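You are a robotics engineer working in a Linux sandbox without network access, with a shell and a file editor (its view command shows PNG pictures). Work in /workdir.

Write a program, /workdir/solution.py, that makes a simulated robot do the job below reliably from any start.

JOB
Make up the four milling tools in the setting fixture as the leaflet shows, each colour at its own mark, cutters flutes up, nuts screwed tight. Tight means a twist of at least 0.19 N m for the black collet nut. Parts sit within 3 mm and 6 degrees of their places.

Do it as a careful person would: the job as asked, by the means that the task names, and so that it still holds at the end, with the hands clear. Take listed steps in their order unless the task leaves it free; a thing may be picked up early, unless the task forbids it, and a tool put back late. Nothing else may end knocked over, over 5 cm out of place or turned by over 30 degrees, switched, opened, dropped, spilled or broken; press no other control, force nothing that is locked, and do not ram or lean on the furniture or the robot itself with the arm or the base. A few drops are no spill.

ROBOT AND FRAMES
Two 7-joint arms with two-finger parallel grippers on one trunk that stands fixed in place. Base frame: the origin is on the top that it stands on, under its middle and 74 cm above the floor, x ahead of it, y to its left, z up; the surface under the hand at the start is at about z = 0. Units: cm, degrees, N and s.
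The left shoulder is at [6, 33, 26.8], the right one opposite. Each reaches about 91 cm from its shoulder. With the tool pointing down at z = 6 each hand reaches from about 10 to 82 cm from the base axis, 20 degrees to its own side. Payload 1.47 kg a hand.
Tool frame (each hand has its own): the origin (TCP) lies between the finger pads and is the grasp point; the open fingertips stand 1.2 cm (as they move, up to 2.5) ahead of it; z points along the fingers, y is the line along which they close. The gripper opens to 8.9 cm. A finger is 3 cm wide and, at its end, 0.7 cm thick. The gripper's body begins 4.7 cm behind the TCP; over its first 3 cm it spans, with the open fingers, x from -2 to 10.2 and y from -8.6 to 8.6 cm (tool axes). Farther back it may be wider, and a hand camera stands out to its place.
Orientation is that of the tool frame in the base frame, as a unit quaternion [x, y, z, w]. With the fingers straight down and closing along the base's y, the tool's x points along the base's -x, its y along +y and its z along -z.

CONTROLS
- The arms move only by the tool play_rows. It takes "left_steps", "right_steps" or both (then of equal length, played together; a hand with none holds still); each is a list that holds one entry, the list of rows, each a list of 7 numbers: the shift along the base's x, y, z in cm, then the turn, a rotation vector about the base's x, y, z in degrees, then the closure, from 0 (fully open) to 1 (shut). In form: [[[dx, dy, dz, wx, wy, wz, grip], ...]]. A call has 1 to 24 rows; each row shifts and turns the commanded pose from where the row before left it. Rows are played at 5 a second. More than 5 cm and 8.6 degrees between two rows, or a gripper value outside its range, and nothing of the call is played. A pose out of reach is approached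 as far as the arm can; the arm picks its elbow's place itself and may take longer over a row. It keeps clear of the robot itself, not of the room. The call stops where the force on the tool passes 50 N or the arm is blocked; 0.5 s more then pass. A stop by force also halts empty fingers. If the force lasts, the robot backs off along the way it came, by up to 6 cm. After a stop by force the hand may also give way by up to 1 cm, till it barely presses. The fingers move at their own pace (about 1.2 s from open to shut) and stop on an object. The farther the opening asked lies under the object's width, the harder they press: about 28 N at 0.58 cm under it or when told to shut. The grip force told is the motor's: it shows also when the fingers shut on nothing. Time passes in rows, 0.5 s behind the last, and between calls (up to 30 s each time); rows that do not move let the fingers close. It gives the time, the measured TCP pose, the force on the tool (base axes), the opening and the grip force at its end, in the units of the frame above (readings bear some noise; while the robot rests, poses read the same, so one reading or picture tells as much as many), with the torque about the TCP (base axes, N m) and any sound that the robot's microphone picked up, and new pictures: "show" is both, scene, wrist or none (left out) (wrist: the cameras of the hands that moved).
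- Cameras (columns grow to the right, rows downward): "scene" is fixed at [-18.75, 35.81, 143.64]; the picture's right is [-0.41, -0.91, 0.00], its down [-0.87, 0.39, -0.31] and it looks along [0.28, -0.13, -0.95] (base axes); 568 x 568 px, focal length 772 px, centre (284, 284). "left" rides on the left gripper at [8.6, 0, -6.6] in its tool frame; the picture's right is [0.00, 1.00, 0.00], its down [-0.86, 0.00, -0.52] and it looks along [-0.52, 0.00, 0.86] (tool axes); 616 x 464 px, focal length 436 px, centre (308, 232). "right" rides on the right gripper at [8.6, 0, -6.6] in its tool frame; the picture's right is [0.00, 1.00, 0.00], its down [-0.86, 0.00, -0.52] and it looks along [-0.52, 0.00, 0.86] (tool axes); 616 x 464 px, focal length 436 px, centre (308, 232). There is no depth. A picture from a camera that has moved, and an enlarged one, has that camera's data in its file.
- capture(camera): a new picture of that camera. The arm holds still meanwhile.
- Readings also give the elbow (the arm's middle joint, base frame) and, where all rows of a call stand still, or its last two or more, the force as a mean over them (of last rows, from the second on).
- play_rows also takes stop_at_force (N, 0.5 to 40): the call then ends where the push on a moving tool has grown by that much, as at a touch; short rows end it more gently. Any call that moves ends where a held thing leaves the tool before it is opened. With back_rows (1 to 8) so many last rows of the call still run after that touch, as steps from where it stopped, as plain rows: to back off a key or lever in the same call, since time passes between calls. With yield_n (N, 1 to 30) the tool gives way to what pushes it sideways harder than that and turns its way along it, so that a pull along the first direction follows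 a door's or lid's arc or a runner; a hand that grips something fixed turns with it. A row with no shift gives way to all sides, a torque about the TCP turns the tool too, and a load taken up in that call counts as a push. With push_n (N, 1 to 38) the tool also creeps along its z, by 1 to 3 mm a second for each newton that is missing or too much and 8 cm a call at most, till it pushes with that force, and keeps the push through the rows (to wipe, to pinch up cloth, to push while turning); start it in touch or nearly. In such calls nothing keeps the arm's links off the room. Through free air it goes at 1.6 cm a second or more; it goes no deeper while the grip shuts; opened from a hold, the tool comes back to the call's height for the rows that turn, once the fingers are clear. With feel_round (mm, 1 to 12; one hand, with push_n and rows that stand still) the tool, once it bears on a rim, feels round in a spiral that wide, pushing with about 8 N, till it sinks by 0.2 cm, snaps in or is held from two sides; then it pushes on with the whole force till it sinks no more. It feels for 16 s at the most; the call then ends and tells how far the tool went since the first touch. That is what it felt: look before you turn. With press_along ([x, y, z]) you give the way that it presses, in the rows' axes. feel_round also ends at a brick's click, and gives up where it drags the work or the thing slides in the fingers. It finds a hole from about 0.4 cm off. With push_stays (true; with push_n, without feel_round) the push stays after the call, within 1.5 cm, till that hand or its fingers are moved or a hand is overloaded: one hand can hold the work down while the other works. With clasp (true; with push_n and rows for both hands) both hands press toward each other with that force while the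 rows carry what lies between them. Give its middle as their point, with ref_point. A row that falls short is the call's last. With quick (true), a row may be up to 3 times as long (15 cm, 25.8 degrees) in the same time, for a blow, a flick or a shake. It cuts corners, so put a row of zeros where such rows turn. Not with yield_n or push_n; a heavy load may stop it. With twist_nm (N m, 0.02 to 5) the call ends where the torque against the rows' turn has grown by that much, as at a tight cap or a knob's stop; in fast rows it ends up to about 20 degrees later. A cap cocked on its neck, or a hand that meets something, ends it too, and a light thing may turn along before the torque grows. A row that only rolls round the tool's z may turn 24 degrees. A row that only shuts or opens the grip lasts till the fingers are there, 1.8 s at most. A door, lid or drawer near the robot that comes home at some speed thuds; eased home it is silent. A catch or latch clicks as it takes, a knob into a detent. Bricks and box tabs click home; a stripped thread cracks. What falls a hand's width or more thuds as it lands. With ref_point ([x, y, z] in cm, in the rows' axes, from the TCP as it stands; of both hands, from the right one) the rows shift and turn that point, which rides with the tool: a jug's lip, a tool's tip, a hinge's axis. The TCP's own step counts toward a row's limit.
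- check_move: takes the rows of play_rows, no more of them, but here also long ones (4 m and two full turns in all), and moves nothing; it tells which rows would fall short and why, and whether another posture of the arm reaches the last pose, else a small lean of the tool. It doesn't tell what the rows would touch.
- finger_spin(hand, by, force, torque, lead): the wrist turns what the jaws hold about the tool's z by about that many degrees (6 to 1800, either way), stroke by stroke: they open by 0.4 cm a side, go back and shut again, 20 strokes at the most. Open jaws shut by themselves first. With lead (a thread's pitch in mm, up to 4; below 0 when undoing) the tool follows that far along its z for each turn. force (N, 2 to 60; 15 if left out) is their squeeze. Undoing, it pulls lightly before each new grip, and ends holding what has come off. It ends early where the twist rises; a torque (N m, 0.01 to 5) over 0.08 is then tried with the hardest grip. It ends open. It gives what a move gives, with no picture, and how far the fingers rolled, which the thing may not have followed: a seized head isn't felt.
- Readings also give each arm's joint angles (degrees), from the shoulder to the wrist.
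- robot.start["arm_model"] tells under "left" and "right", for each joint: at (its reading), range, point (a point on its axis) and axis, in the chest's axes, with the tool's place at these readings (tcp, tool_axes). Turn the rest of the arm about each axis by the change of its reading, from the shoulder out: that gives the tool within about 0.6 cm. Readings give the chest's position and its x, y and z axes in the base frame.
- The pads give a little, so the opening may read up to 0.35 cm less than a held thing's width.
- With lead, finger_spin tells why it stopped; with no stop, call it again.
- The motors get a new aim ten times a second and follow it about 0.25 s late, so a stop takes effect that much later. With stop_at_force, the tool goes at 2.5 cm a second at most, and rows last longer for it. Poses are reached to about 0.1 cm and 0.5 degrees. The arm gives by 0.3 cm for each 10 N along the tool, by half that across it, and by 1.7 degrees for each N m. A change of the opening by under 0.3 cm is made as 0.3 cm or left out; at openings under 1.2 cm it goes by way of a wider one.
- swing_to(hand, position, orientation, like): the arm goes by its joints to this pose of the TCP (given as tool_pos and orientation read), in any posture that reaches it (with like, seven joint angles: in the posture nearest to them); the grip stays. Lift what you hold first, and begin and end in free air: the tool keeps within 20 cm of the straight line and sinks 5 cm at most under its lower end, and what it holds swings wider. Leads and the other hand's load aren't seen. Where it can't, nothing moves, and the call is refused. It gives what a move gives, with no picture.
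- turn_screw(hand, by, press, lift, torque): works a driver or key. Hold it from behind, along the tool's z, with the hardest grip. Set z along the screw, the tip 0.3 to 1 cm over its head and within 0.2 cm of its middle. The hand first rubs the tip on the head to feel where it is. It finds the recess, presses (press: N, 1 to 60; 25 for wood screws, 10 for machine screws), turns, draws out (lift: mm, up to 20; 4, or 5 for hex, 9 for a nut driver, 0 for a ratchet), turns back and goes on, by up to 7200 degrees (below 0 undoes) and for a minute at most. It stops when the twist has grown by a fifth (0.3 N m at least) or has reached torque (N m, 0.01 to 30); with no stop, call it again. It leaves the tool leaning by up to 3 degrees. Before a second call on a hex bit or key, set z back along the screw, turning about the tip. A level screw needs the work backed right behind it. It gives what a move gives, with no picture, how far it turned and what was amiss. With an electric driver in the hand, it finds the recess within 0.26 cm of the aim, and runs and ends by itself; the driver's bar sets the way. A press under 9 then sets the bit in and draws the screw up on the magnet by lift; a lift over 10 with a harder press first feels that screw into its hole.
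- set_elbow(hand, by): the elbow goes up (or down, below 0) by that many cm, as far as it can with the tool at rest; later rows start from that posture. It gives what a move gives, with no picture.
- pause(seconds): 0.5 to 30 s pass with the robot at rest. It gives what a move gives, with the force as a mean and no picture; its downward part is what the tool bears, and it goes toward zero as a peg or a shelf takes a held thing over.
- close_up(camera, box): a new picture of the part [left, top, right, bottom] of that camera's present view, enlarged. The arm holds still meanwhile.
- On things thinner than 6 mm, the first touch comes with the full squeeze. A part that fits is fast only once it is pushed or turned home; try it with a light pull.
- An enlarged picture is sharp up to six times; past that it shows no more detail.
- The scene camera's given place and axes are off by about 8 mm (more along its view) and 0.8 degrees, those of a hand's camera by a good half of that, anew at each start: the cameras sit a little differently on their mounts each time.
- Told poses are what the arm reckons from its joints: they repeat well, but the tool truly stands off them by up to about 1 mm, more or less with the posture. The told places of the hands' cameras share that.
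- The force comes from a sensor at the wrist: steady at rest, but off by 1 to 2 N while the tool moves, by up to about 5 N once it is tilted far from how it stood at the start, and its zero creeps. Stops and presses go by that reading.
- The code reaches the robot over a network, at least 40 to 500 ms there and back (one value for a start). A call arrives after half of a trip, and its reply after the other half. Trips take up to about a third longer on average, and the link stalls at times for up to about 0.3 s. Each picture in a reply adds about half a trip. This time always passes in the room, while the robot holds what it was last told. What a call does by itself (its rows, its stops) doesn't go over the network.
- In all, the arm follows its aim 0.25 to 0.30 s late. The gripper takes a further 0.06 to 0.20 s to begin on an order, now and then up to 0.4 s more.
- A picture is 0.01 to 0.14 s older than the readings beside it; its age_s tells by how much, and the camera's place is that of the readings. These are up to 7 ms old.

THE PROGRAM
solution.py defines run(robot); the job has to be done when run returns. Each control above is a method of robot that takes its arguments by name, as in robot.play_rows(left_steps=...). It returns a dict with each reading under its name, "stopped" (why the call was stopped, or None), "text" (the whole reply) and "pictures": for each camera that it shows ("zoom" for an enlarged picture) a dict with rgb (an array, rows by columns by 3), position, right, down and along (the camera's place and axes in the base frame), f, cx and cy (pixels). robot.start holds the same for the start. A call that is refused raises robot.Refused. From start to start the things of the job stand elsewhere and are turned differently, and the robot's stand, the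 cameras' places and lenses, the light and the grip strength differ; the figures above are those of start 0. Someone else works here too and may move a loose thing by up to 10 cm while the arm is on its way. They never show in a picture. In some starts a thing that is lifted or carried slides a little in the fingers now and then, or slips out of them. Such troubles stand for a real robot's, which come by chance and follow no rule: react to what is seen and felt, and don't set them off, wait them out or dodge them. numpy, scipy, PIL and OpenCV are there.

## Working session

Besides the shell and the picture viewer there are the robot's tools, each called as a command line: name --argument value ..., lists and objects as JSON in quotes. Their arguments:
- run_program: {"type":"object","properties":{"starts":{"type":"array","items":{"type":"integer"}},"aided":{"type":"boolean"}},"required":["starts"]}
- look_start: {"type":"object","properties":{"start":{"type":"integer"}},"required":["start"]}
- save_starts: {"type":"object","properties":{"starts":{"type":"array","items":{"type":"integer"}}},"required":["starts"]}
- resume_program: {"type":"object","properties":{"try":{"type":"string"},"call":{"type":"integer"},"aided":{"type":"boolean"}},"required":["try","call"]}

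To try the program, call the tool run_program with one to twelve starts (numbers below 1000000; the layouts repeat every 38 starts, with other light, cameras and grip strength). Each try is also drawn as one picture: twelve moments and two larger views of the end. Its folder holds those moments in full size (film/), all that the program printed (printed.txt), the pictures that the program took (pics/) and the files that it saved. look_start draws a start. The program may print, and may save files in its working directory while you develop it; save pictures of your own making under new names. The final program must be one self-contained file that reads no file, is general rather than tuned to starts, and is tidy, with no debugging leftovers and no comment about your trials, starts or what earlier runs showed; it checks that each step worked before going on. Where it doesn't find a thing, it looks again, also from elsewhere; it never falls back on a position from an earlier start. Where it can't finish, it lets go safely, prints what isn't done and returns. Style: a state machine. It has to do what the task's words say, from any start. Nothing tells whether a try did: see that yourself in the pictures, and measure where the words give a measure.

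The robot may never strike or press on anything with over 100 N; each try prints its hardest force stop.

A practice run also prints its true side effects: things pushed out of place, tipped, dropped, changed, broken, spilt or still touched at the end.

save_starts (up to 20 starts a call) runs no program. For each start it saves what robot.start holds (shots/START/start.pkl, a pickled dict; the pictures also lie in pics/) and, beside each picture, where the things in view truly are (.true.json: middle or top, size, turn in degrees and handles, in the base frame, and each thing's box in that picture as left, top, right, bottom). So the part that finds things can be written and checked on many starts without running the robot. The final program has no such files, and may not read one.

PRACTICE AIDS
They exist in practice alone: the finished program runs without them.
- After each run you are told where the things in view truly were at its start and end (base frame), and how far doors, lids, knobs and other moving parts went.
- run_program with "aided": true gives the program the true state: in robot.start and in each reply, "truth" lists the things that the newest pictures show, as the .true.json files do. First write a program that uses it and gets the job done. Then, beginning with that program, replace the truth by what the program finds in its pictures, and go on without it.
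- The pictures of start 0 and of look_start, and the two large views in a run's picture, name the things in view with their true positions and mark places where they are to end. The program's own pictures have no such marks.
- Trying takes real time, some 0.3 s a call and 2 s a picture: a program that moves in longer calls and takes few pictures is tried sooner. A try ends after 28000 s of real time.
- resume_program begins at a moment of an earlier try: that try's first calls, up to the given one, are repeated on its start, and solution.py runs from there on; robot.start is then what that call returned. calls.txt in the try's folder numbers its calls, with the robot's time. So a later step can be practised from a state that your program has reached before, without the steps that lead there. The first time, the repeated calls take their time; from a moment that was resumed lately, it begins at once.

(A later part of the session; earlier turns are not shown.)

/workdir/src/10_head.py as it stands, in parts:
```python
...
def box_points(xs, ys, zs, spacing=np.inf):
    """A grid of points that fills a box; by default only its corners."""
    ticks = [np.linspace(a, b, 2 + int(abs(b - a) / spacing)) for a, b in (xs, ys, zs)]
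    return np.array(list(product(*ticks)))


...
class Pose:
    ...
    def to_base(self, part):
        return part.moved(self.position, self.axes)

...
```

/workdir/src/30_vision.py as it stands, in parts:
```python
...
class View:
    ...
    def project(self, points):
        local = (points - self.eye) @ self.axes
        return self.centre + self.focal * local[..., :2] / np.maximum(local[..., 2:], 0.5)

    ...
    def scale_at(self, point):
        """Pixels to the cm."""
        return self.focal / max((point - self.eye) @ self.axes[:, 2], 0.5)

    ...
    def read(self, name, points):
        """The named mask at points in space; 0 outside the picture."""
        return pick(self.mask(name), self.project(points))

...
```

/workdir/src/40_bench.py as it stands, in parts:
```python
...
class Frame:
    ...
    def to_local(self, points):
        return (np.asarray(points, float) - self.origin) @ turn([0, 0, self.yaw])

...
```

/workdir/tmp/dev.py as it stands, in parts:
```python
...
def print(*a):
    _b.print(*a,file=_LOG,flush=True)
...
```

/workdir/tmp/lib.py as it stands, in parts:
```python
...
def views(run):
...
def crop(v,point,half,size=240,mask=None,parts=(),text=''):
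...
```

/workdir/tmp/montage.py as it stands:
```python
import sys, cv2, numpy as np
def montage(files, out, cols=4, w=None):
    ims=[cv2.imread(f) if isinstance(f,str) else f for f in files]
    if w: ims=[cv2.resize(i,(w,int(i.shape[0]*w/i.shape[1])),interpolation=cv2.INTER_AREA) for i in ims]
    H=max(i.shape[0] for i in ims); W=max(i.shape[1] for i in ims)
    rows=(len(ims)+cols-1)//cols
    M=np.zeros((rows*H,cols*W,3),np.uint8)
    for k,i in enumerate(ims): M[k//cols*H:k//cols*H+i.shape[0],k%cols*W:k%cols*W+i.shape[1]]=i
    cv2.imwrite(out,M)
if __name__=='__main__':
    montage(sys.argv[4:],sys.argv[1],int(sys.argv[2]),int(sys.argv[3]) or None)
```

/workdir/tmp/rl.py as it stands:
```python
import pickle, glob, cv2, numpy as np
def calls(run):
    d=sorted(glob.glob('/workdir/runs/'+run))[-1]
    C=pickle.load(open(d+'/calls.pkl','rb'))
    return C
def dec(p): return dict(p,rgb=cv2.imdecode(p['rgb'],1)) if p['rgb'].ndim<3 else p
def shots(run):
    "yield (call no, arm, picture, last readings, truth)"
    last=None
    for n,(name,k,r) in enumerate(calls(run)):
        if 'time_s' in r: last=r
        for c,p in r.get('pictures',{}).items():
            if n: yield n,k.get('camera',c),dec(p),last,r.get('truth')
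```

```bash
cd /workdir; cat tmp/lib.py; cat tmp/dev.py; cat tmp/ev.sh tmp/lg.sh; ls runs | tail; ls runs/026_start129 | head; ls runs/026_start129/pics | wc -l
```

```text
import glob as _g
for _f in sorted(_g.glob('/workdir/src/*.py')): exec(compile(open(_f).read(),_f,'exec'))
from rl import *
from montage import montage
import time
np.set_printoptions(suppress=True,linewidth=170,precision=2)
def tpart(t):
    n=t['name'].split(); k=n[-1]; c=n[0]
    if k not in KINDS: return None
    p=upright(k,c,t['centre'],t["centre"][2]-shape_of(k,c).length/2,0.)
    return replace(p,slot=direction(float(t['yaw'])))
def overlay(v,parts,scale=1,crop=None):
    im=cv2.resize(v.rgb[...,::-1],None,fx=scale,fy=scale,interpolation=cv2.INTER_CUBIC)
    for p in parts:
        for q in v.project(p.outline(v.eye)[0] if isinstance(p,Part) else p)*scale-.5: cv2.circle(im,tuple(np.round(np.clip(q,-999,9999)*8).astype(int)),5,(255,0,255),-1,cv2.LINE_AA,3)
    if crop: im=cv2.getRectSubPix(im,(crop,crop),tuple(float(a) for a in v.project(parts[0].middle)*scale))
    return im
def P(t): return t and Part(*t)
def views(run):
    "list of dict(n,name,view,ctx,truth parts,r)"
    C=calls(run); cal=C[0][2]['cal']; cams={}; out=[]
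    for a in ('left','right'):
        cams[a]=Camera(); cams[a].mount,cams[a].gains=cal[a][:2]
    for n,(name,k,r) in enumerate(C):
        for c,p in r.get('pictures',{}).items():
            if n and c in cams and 'time_s' in r:
                x=dict(r['ctx'],n=n,r=r,cam=c,run=run,fixture=cal[c][2] and Fixture(*cal[c][2]),leaflet=cal['leaflet'] and Frame(*cal['leaflet']))
                x['view']=View(dec(p),cams[c],np.array(r[c+'_tool_pos']),r[c+'_width'])
                x['state']=x['state'][-1] if x['state'] else ''
                x['part']=P(x['part']); x['held']=P(x['held']); x['fitted']={k:P(v) for k,v in x['fitted'].items()}; x['loose']=[P(v) for v in x['loose']]
                x['truth']=[p for p in map(tpart,r.get('truth') or []) if p]
                out.append(x)
    return out
def crop(v,point,half,size=240,mask=None,parts=(),text=''):
    c=v.project(point); h=half*v.scale_at(point); k=size/(2*h)
    M=np.array([[k,0,size/2-k*(c[0]-.5)-.5],[0,k,size/2-k*(c[1]-.5)-.5]])
    im=cv2.warpAffine(np.ascontiguousarray(v.rgb[...,::-1]),M,(size,size),flags=cv2.INTER_CUBIC)
    if mask:
        m=cv2.warpAffine(v.mask(mask),M,(size,size),flags=cv2.INTER_NEAREST)
        cv2.drawContours(im,cv2.findContours(m,cv2.RETR_LIST,cv2.CHAIN_APPROX_NONE)[0],-1,(255,255,0),1)
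    for p in parts:
        for q in (v.project(p.outline(v.eye)[0])-c)*k+size/2-.5: cv2.circle(im,tuple(np.round(np.clip(q,-999,9999)*8).astype(int)),4,(255,0,255),-1,cv2.LINE_AA,3)
    cv2.putText(im,text,(2,12),0,.42,(0,0,0),3); cv2.putText(im,text,(2,12),0,.42,(255,255,255),1)
    return im


# ---------------------------------------------------------------- DEV HARNESS
import pickle as _pickle, time as _time, builtins as _b, traceback as _tb
_LOG=open('log.txt','w')
def print(*a):
    _b.print(*a,file=_LOG,flush=True)
_T0=[_time.time(),1400]
class _Spy:
    def __init__(s,r):
        s._r=r; s.Refused=r.Refused; s.start=r.start; s.calls=[]; s.truth={}; s._keep('start',{},r.start)
    def _keep(s,name,k,r):
        q=dict(r)
        q['pictures']={c:dict(p,rgb=cv2.imencode('.png',p['rgb'],[cv2.IMWRITE_PNG_COMPRESSION,1])[1]) for c,p in r.get('pictures',{}).items()}
        s.calls.append((name,k,q))
        if r.get('pictures'): s.truth=r.get('truth')
        j=globals().get('_JOB')
        if j:
            tp=lambda p:p and (p.kind,p.colour,p.foot,p.axis,p.slot)
            q['ctx']=dict(state=[f.name for f in _tb.extract_stack() if f.name.upper() in State.__members__ or f.name in('calibrate_arm','find_fixture')],kind=j.kind,colour=j.colour,arm=j.arm.name,part=tp(j.plan and j.plan.grip.part),held=tp(j.arm.held),fitted={k:tp(p) for k,p in j.bench.fitted.items()},loose=[tp(p) for p in j.bench.loose])
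    def __getattr__(s,name):
        def f(**k):
            if _time.time()-_T0[0]>_T0[1]: raise RuntimeError('DEV watchdog')
            try: r=getattr(s._r,name)(**k)
            except s.Refused as e:
                s.calls.append((name,k,{'refused':str(e)})); print('  #%d REFUSED'%(len(s.calls)-1),name,e); raise
            s._keep(name,k,r); n=len(s.calls)-1
            g=lambda v:','.join('%g'%x for x in v)
            h=k.get('hand') or ('left' if 'left_steps' in k else 'right')
            if 'time_s' in r:
                ex=[l[:160] for l in r['text'].split('\n') if not l.startswith(('left_','right_','chest','time_s','head pan')) and 'allow' not in l and 'so far' not in l]
                print('  #%d'%n,name if name!='play_rows' else len(k[h+'_steps'][0]),h[0],r['time_s'],g(r[h+'_tool_pos']),'yp %.1f,%.1f'%attitude(Rotation.from_quat(r[h+'_orientation']).as_matrix())[:2],'F',g(r[h+'_force']),'Tz',r[h+'_ft_torque'][2],'w',r[h+'_width'],r[h+'_gripper_force'],'j',g(np.round(r[h+'_joint angles'])),*ex)
            else: print('  #%d'%n,name,k.get('camera',''),r['text'][:200] if name=='check_move' else '')
            return r
        return f
_init=Job.__init__
def _init2(s,r): _init(s,r); globals()['_JOB']=s
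Job.__init__=_init2
_after=Job.after
def _after2(s,state,trouble):
    r=_after(s,state,trouble)
    if 'truth' in _SPY.start:
        for t in _SPY.capture(camera='scene').get('truth',[]):
            if s.kind and t['name'].endswith(s.kind) and t['name'].split()[0] in (s.colour,'black'): print(' truth',t['name'],t['centre'],t['yaw'],t['tilt'])
    return r
Job.after=_after2
_run=run
def run(robot):
    spy=_Spy(robot); t0=_T0[0]=_time.time(); c0=_time.process_time()
    globals()['_SPY']=spy
    try: _run(spy)
    except BaseException:
        print(_tb.format_exc()[-1500:]); print("CRASH")
    finally:
        fr=lambda f:f and (f.origin,f.yaw)
        spy.calls[0][2]['cal']=dict({a.name:(a.camera.mount,a.camera.gains,fr(a.fixture)) for a in _JOB.arms},leaflet=fr(_JOB.bench.leaflet))
        _pickle.dump(spy.calls,open('calls.pkl','wb')); print('REAL %.0f CPU %.0f'%(_time.time()-t0,_time.process_time()-c0))
        for l in [l for l in open('log.txt') if not l.startswith(' ')][-6:]: _b.print(l[:160],end='')
#!/bin/bash
# ev.sh run [from-pattern nth count]: events only
f=$(ls -d /workdir/runs/$1 | tail -1)/log.txt
awk '/^  #/{n=$1; next} !/STATE|elbow|calibration/{print n, $0}' $f > /tmp/ev.txt
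if [ -n "$2" ]; then n=$(grep -n "$2" /tmp/ev.txt | sed -n "${3:-1}p" | cut -d: -f1); sed -n "$n,$((n+${4:-30}))p" /tmp/ev.txt; else grep -v '^#[0-9]*  ' /tmp/ev.txt; fi | sed 's/  */ /g' | cut -c1-${W:-170}
#!/bin/bash
# lg.sh run from-pattern nth count
f=$(ls -d /workdir/runs/$1 | tail -1)/log.txt
n=$(grep -n "$2" $f | sed -n "${3:-1}p" | cut -d: -f1)
sed -n "$((n-${5:-0})),$((n+${4:-30}))p" $f | sed 's/stopped in row \([0-9]*\) ([a-z]* hand): the force on the tool changed by as much.*/FORCE@\1/; s/stopped in row \([0-9]*\) ([a-z]* hand): the torque grew.*/TWIST@\1/' | sed "s# head pan, tilt: [[][-0-9., ]*[]]##" | if [ -z "$J" ]; then sed 's/ j [-0-9,]*//'; else cat; fi | cut -c1-${W:-260}
023_start125
024_start125
025_start125
025_start126
025_start127
025_start128
026_start125
026_start129
026_start130
026_start131
calls.pkl
calls.txt
film
film.png
log.txt
pics
printed.txt
solution.py
804
```

```bash
cd /workdir; W=150 tmp/ev.sh 026_start129 'CHAOS green holder' 1 22; cat > tmp/a1.py <<'E'
from lib import *
ims=[]
for run,n0,n1,pt in (('026_start129',93,130,(47.6,13.1,2)),('026_start129',492,560,(47.7,6.6,0.4)),('026_start131',335,400,(46.9,-4.9,1))):
    V=[x for x in views(run) if n0<x['n']<n1]
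    pt=np.array(pt,float)
    print(V[0]['leaflet'], V[0]['leaflet'].to_local(pt))
    V=[x for x in V if x['view'].read('free',pt[None])[0]>0]
    V.sort(key=lambda x:-x['view'].scale_at(pt))
    ims+=[crop(x['view'],pt,9,300,text=str(x['n'])) for x in V[:4]]
montage(ims,'m.jpg',4)
E
cd tmp; python3 a1.py
```

```text
#100 carry: CHAOS green holder
#101 truth green tool holder [47.9, 13.1, 2.2] 46.0 77
#111 seated green holder 0.02 [-0.12 0.09 0.54] 0.7
#120 leads [29. 11. 22.]
#128 leads [17. 15. 8.]
#136 leads [43. 15. 8.]
#142 leads [ 17. -10. 8.]
#153 leads [ 43. -10. 8.]
#158 leads [17. 40. 8.]
#166 leads [43. 40. 8.]
#167 leads [ 17. -35. 8.]
#175 leads [ 43. -35. 8.]
#185 leads [17. 65. 8.]
#193 leads [43. 65. 8.]
#193 search: the green holder is nowhere to be seen
#194 truth green tool holder [47.6, 13.1, 2.1] 53.0 75
#207 seated green holder 0.02 [-0.14 0.03 0.56] 0.7
#216 leads [29. 11. 10.]
#226 leads [17. 15. 8.]
#234 leads [43. 15. 8.]
#242 leads [ 17. -10. 8.]
#252 leads [ 43. -10. 8.]
#257 leads [17. 40. 8.]
Frame(origin=array([42.45, 14.75,  0.  ]), yaw=np.float64(9.91837796310337)) [ 4.79 -2.52  2.  ]
Frame(origin=array([42.45, 14.75,  0.  ]), yaw=np.float64(9.91837796310337)) [ 3.77 -8.94  0.4 ]
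Frame(origin=array([45.47,  4.48,  0.  ]), yaw=np.float64(5.131207758859542)) [ 0.58 -9.47  1.  ]
```

View /workdir/tmp/m.jpg

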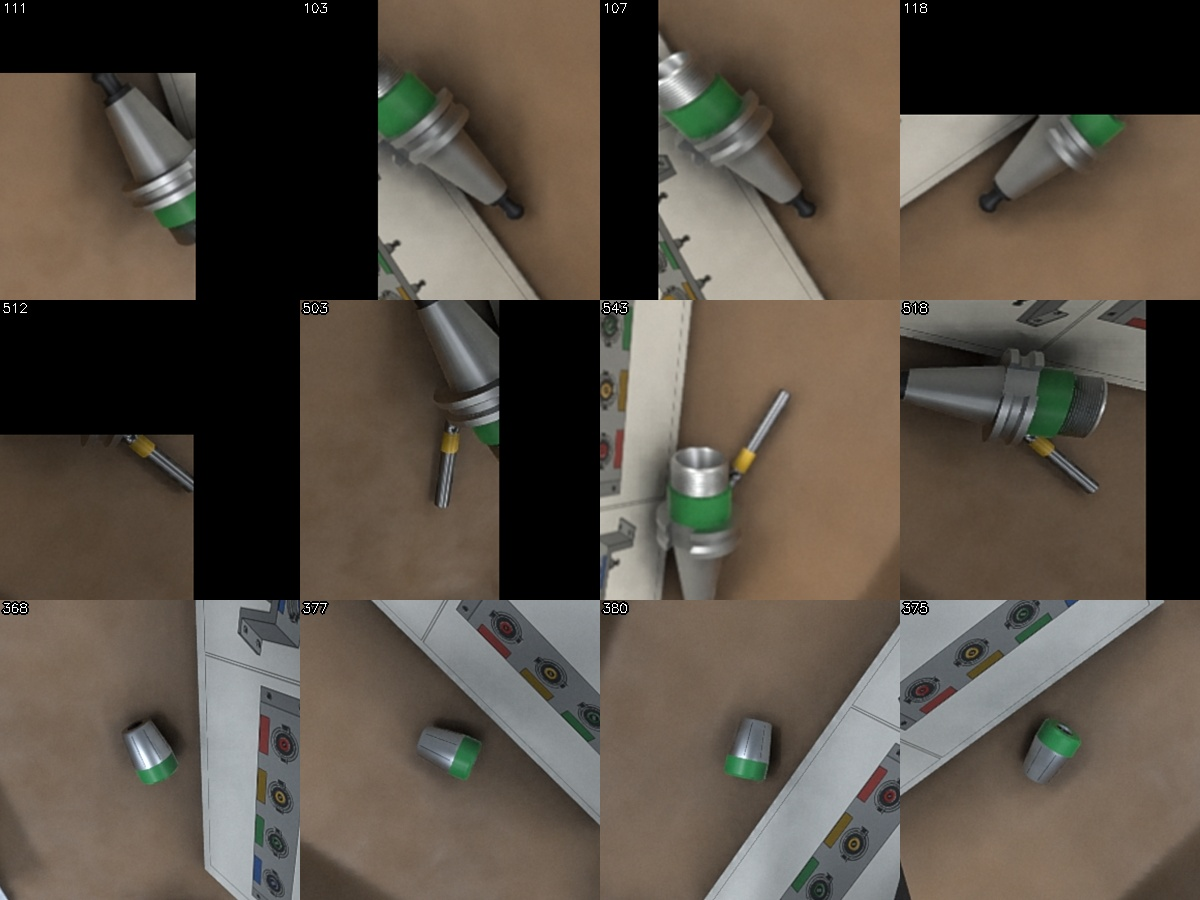

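```bash
cd /workdir/tmp; cat g1.py h2.py; cat rl.py | head -30; cat lay.py | head -20
```

```text
from drops import *
import pickle,os,sys
class L: latest={'chest position':[0,0,26.8]}
if not os.path.exists('cases.pkl'):
    PS=dict(pickle.load(open('poses0.pkl','rb'))+pickle.load(open('poses1.pkl','rb'))); out=[]
    tp=lambda p:(p.kind,p.colour,p.foot,p.axis,p.slot,p.shape.rack)
    for i,d in enumerate(drops()):
        if i in PS and i!=49:
            x=d['x']; first=[y for y in d['V'] if y['loose']][0]
            out.append((i,d['run'],d['station'],PS[i],(x['fixture'].origin,x['fixture'].yaw),(x['leaflet'].origin,x['leaflet'].yaw),[tp(p) for p in x['loose']],{k:tp(p) for k,p in x['fitted'].items()},[tp(p) for p in first['loose']]))
    pickle.dump(out,open('cases.pkl','wb'))
def cases():
  for i,run,st,p,fx,lf,loose,fitted,first in pickle.load(open('cases.pkl','rb')):
    b=Bench(); b.fixture=Fixture(*fx); b.leaflet=Frame(*lf); b.loose=[Part(*q) for q in loose]; b.fitted={k:Part(*q) for k,q in fitted.items()}
    b.racks=[rack_top([Part(*q) for q in first if q[0]==k]) for k in KINDS[:3]]
    arms=[Arm(L,n) for n in('left','right')]
    for a in arms: a.fixture=b.fixture
    b.add(Part(*p)); yield i,run,st,b,arms,b.loose[-1]
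if __name__=='__main__':
  for i,run,st,b,arms,p in cases():
    t=time.time(); pl=Planner(arms,b,p,st); D=sorted(pl.direct(p),key=lambda q:q.cost); t1=time.time()-t
    f=lambda D:'%3d %s %5.1f %3.0f>%3.0f b%d h%.1f w%.1f'%(len(D),D[0].arm.name[0],D[0].cost,D[0].grip.pitch,attitude(D[0].put)[1],D[0].grip.bank,D[0].grip.hold,D[0].grip.width) if D else '  NONE             '
    R=sorted(pl.stopovers(),key=lambda q:q.cost) if not D or D[0].cost>9 else None
    print('%2d'%i,run,p.kind[:3],'%3.0f'%p.tilt,'fl %4.1f'%p.floor,'%4.0f%4.0f'%tuple(b.fixture.to_local(p.middle)[:2]),f(D),'' if R is None else '| '+f(R)+' %.0fs'%(time.time()-t),flush=True)
from lib import *
from lay import things
import sys,os,re
class L: latest={'chest position':[0,0,26.8]}
W=pickle.load(open('worlds.pkl','rb')) if os.path.exists('worlds.pkl') else {}
for d in sorted(glob.glob('../runs/*'),reverse=True):
    s=int(d.split('start')[1])%38
    if s in W or not os.path.exists(d+'/calls.pkl'): continue
    try: cal=calls(os.path.basename(d))[0][2].get('cal')
    except Exception: continue
    if cal and cal.get('leaflet') and cal['left'][2]: W[s]=(cal['left'][2],cal['leaflet'])
pickle.dump(W,open('worlds.pkl','wb'))
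def world(s):
    b=Bench(); b.fixture=Fixture(*W[s][0]); b.leaflet=Frame(*W[s][1])
    b.loose=[replace(p,floor=p.shape.rack,slot=p.slot if p.kind=='holder' else None) for p in map(tpart,things(s)) if p]
    b.racks=[rack_top([p for p in b.loose if p.kind==k]) for k in KINDS[:3] if any(p.kind==k for p in b.loose)]
    arms=[Arm(L,n) for n in('left','right')]
    for a in arms: a.fixture=b.fixture
    return b,arms
if __name__=='__main__':
  print(len(W),sorted(set(range(38))-set(W)))
  for s in sorted(W):
    b,arms=world(s); o='%2d'%s
    for k,c in product(KINDS,COLOURS):
        st=seat(b.fixture,k,c); P=sorted([p for p in b.loose if (p.kind,p.colour)==(k,st.colour)],key=lambda p:flat_distance(p.foot,st.foot))
        if P:
            D=sorted(Planner(arms,b,P[0],c).direct(P[0]),key=lambda q:q.cost); b.forget(P[0])
            if not D: o+=' %s%s NONE'%(c[0],k[:2])
            elif D[0].cost>3: q=D[0]; o+=' %s%s %s %.0f r%.0f %.0f/%.0f>%.0f;'%(c[0],k[:2],q.arm.name[0],q.cost,flat_distance(P[0].foot,q.arm.base),wrap(q.grip.yaw-q.arm.azimuth(P[0].foot)),q.grip.pitch,wrap(attitude(q.put)[0]-q.arm.azimuth(st.foot)))
        b.fitted[k,c]=st
        if k=='nut':
            w=min(free_sweep(a,b,c) for a in arms)
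            if w[2]-w[1]<150: o+=' SWEEP %s %.0f'%(c[0],w[2]-w[1])
    print(o,flush=True)
import pickle, glob, cv2, numpy as np
def calls(run):
    d=sorted(glob.glob('/workdir/runs/'+run))[-1]
    C=pickle.load(open(d+'/calls.pkl','rb'))
    return C
def dec(p): return dict(p,rgb=cv2.imdecode(p['rgb'],1)) if p['rgb'].ndim<3 else p
def shots(run):
    "yield (call no, arm, picture, last readings, truth)"
    last=None
    for n,(name,k,r) in enumerate(calls(run)):
        if 'time_s' in r: last=r
        for c,p in r.get('pictures',{}).items():
            if n: yield n,k.get('camera',c),dec(p),last,r.get('truth')
import json,glob,numpy as np,pickle
def things(s):
    T={}
    for f in glob.glob('/workdir/shots/%d/pics/*.true.json'%s):
        for t in json.load(open(f))['things']: T[t['name']+str(np.round(t['centre']))]=t
    return list(T.values())
if __name__=='__main__':
    L=pickle.load(open('labels.pkl','rb'))
    print(type(L), list(L.items())[:1] if isinstance(L,dict) else L[:1])
    names=set()
    for s in range(38):
        T=things(s); names|={t['name'] for t in T}
        f=lambda n:' '.join('%.0f,%.0f'%tuple(t['centre'][:2])+('/%.0f'%t['yaw'] if 'nut' not in n else '') for t in T if t['name'].endswith(n))
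        print(s,'| L',f('leaflet'),'| S',f('stand'),'| Co',f('collet block'),'| Cu',f('cutter block'),'| N',f('nut'))
    print(names)
```

```bash
cd /workdir/tmp; cat > a2.py <<'E'
from lib import *
ims=[]
for run,n0,n1,pt in (('026_start125',336,362,(35.7,-36.7,.3)),('026_start125',418,450,(33.4,-18,0.4)),('026_start129',849,888,(35,2,.6)),('026_start131',780,820,(34,-1,.4))):
    V=[x for x in views(run) if n0<x['n']<n1]
    pt=np.array(pt,float)
    print(V[0]['leaflet'].to_local(pt), V[0]['fixture'].to_local(pt))
    V=[x for x in V if x['view'].read('free',pt[None])[0]>0]
    ims+=[crop(x['view'],pt,12,300,text=str(x['n'])) for x in V[-4:]]
montage(ims,'m.jpg',4)
E
python3 a2.py
```

```text
[-15.56 -28.03   0.3 ] [  6.66 -31.73  -7.5 ]
[-16.94  -9.24   0.4 ] [  4.39 -13.02  -7.4 ]
[ -9.53 -11.28   0.6 ] [  6.02 -13.04  -7.2 ]
[-11.92  -4.43   0.4 ] [ 5.05 -6.11 -7.4 ]
```

View /workdir/tmp/m.jpg

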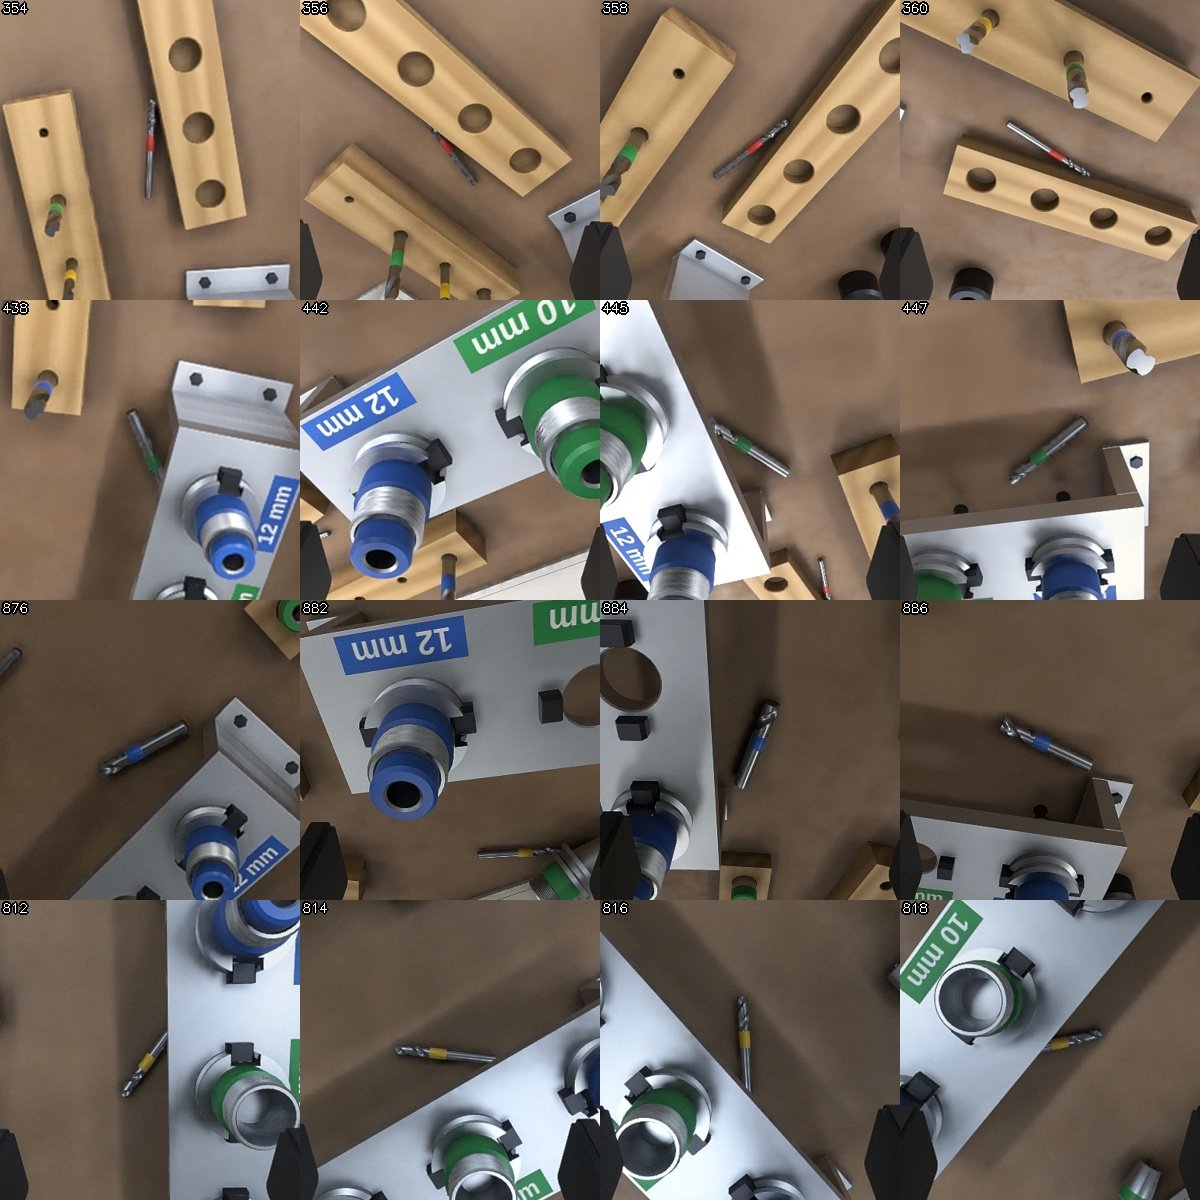

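```bash
cd /workdir/tmp; cat > a3.py <<'E'
from lib import *
ims=[]
def box(im,v,c,k,size,fx,xs,ys,zs,col):
    P=box_points(xs,ys,zs)
    for a,b in combinations(P,2):
        if (a!=b).sum()==1:
            p,q=(v.project(fx.to_base([a,b]))-c)*k+size/2-.5
            cv2.line(im,tuple(np.round(p*8).astype(int)),tuple(np.round(q*8).astype(int)),col,1,cv2.LINE_AA,3)
for run,ns in (('026_start125',(438,447,354)),('026_start129',(876,886,884))):
    for x in views(run):
        if x['n'] in ns:
            v=x['view']; fx=x['fixture']; pt=fx.to_base([2,-17.5,-4]); size=420; half=7
            im=crop(v,pt,half,size); c=v.project(pt); k=size/(2*half*v.scale_at(pt))
            box(im,v,c,k,size,fx,(-5,4),(-18.5,18.5),(-1.2,0),(0,0,255))
            box(im,v,c,k,size,fx,(-5,4),(-18.5,-17.3),(-7.8,0),(0,255,0))
            box(im,v,c,k,size,fx,(-5,4),(-21,-18.5),(-7.8,-7.2),(255,0,255))
            ims.append(im)
montage(ims,'m.jpg',3)
E
python3 a3.py
```

```text
(no output)
```

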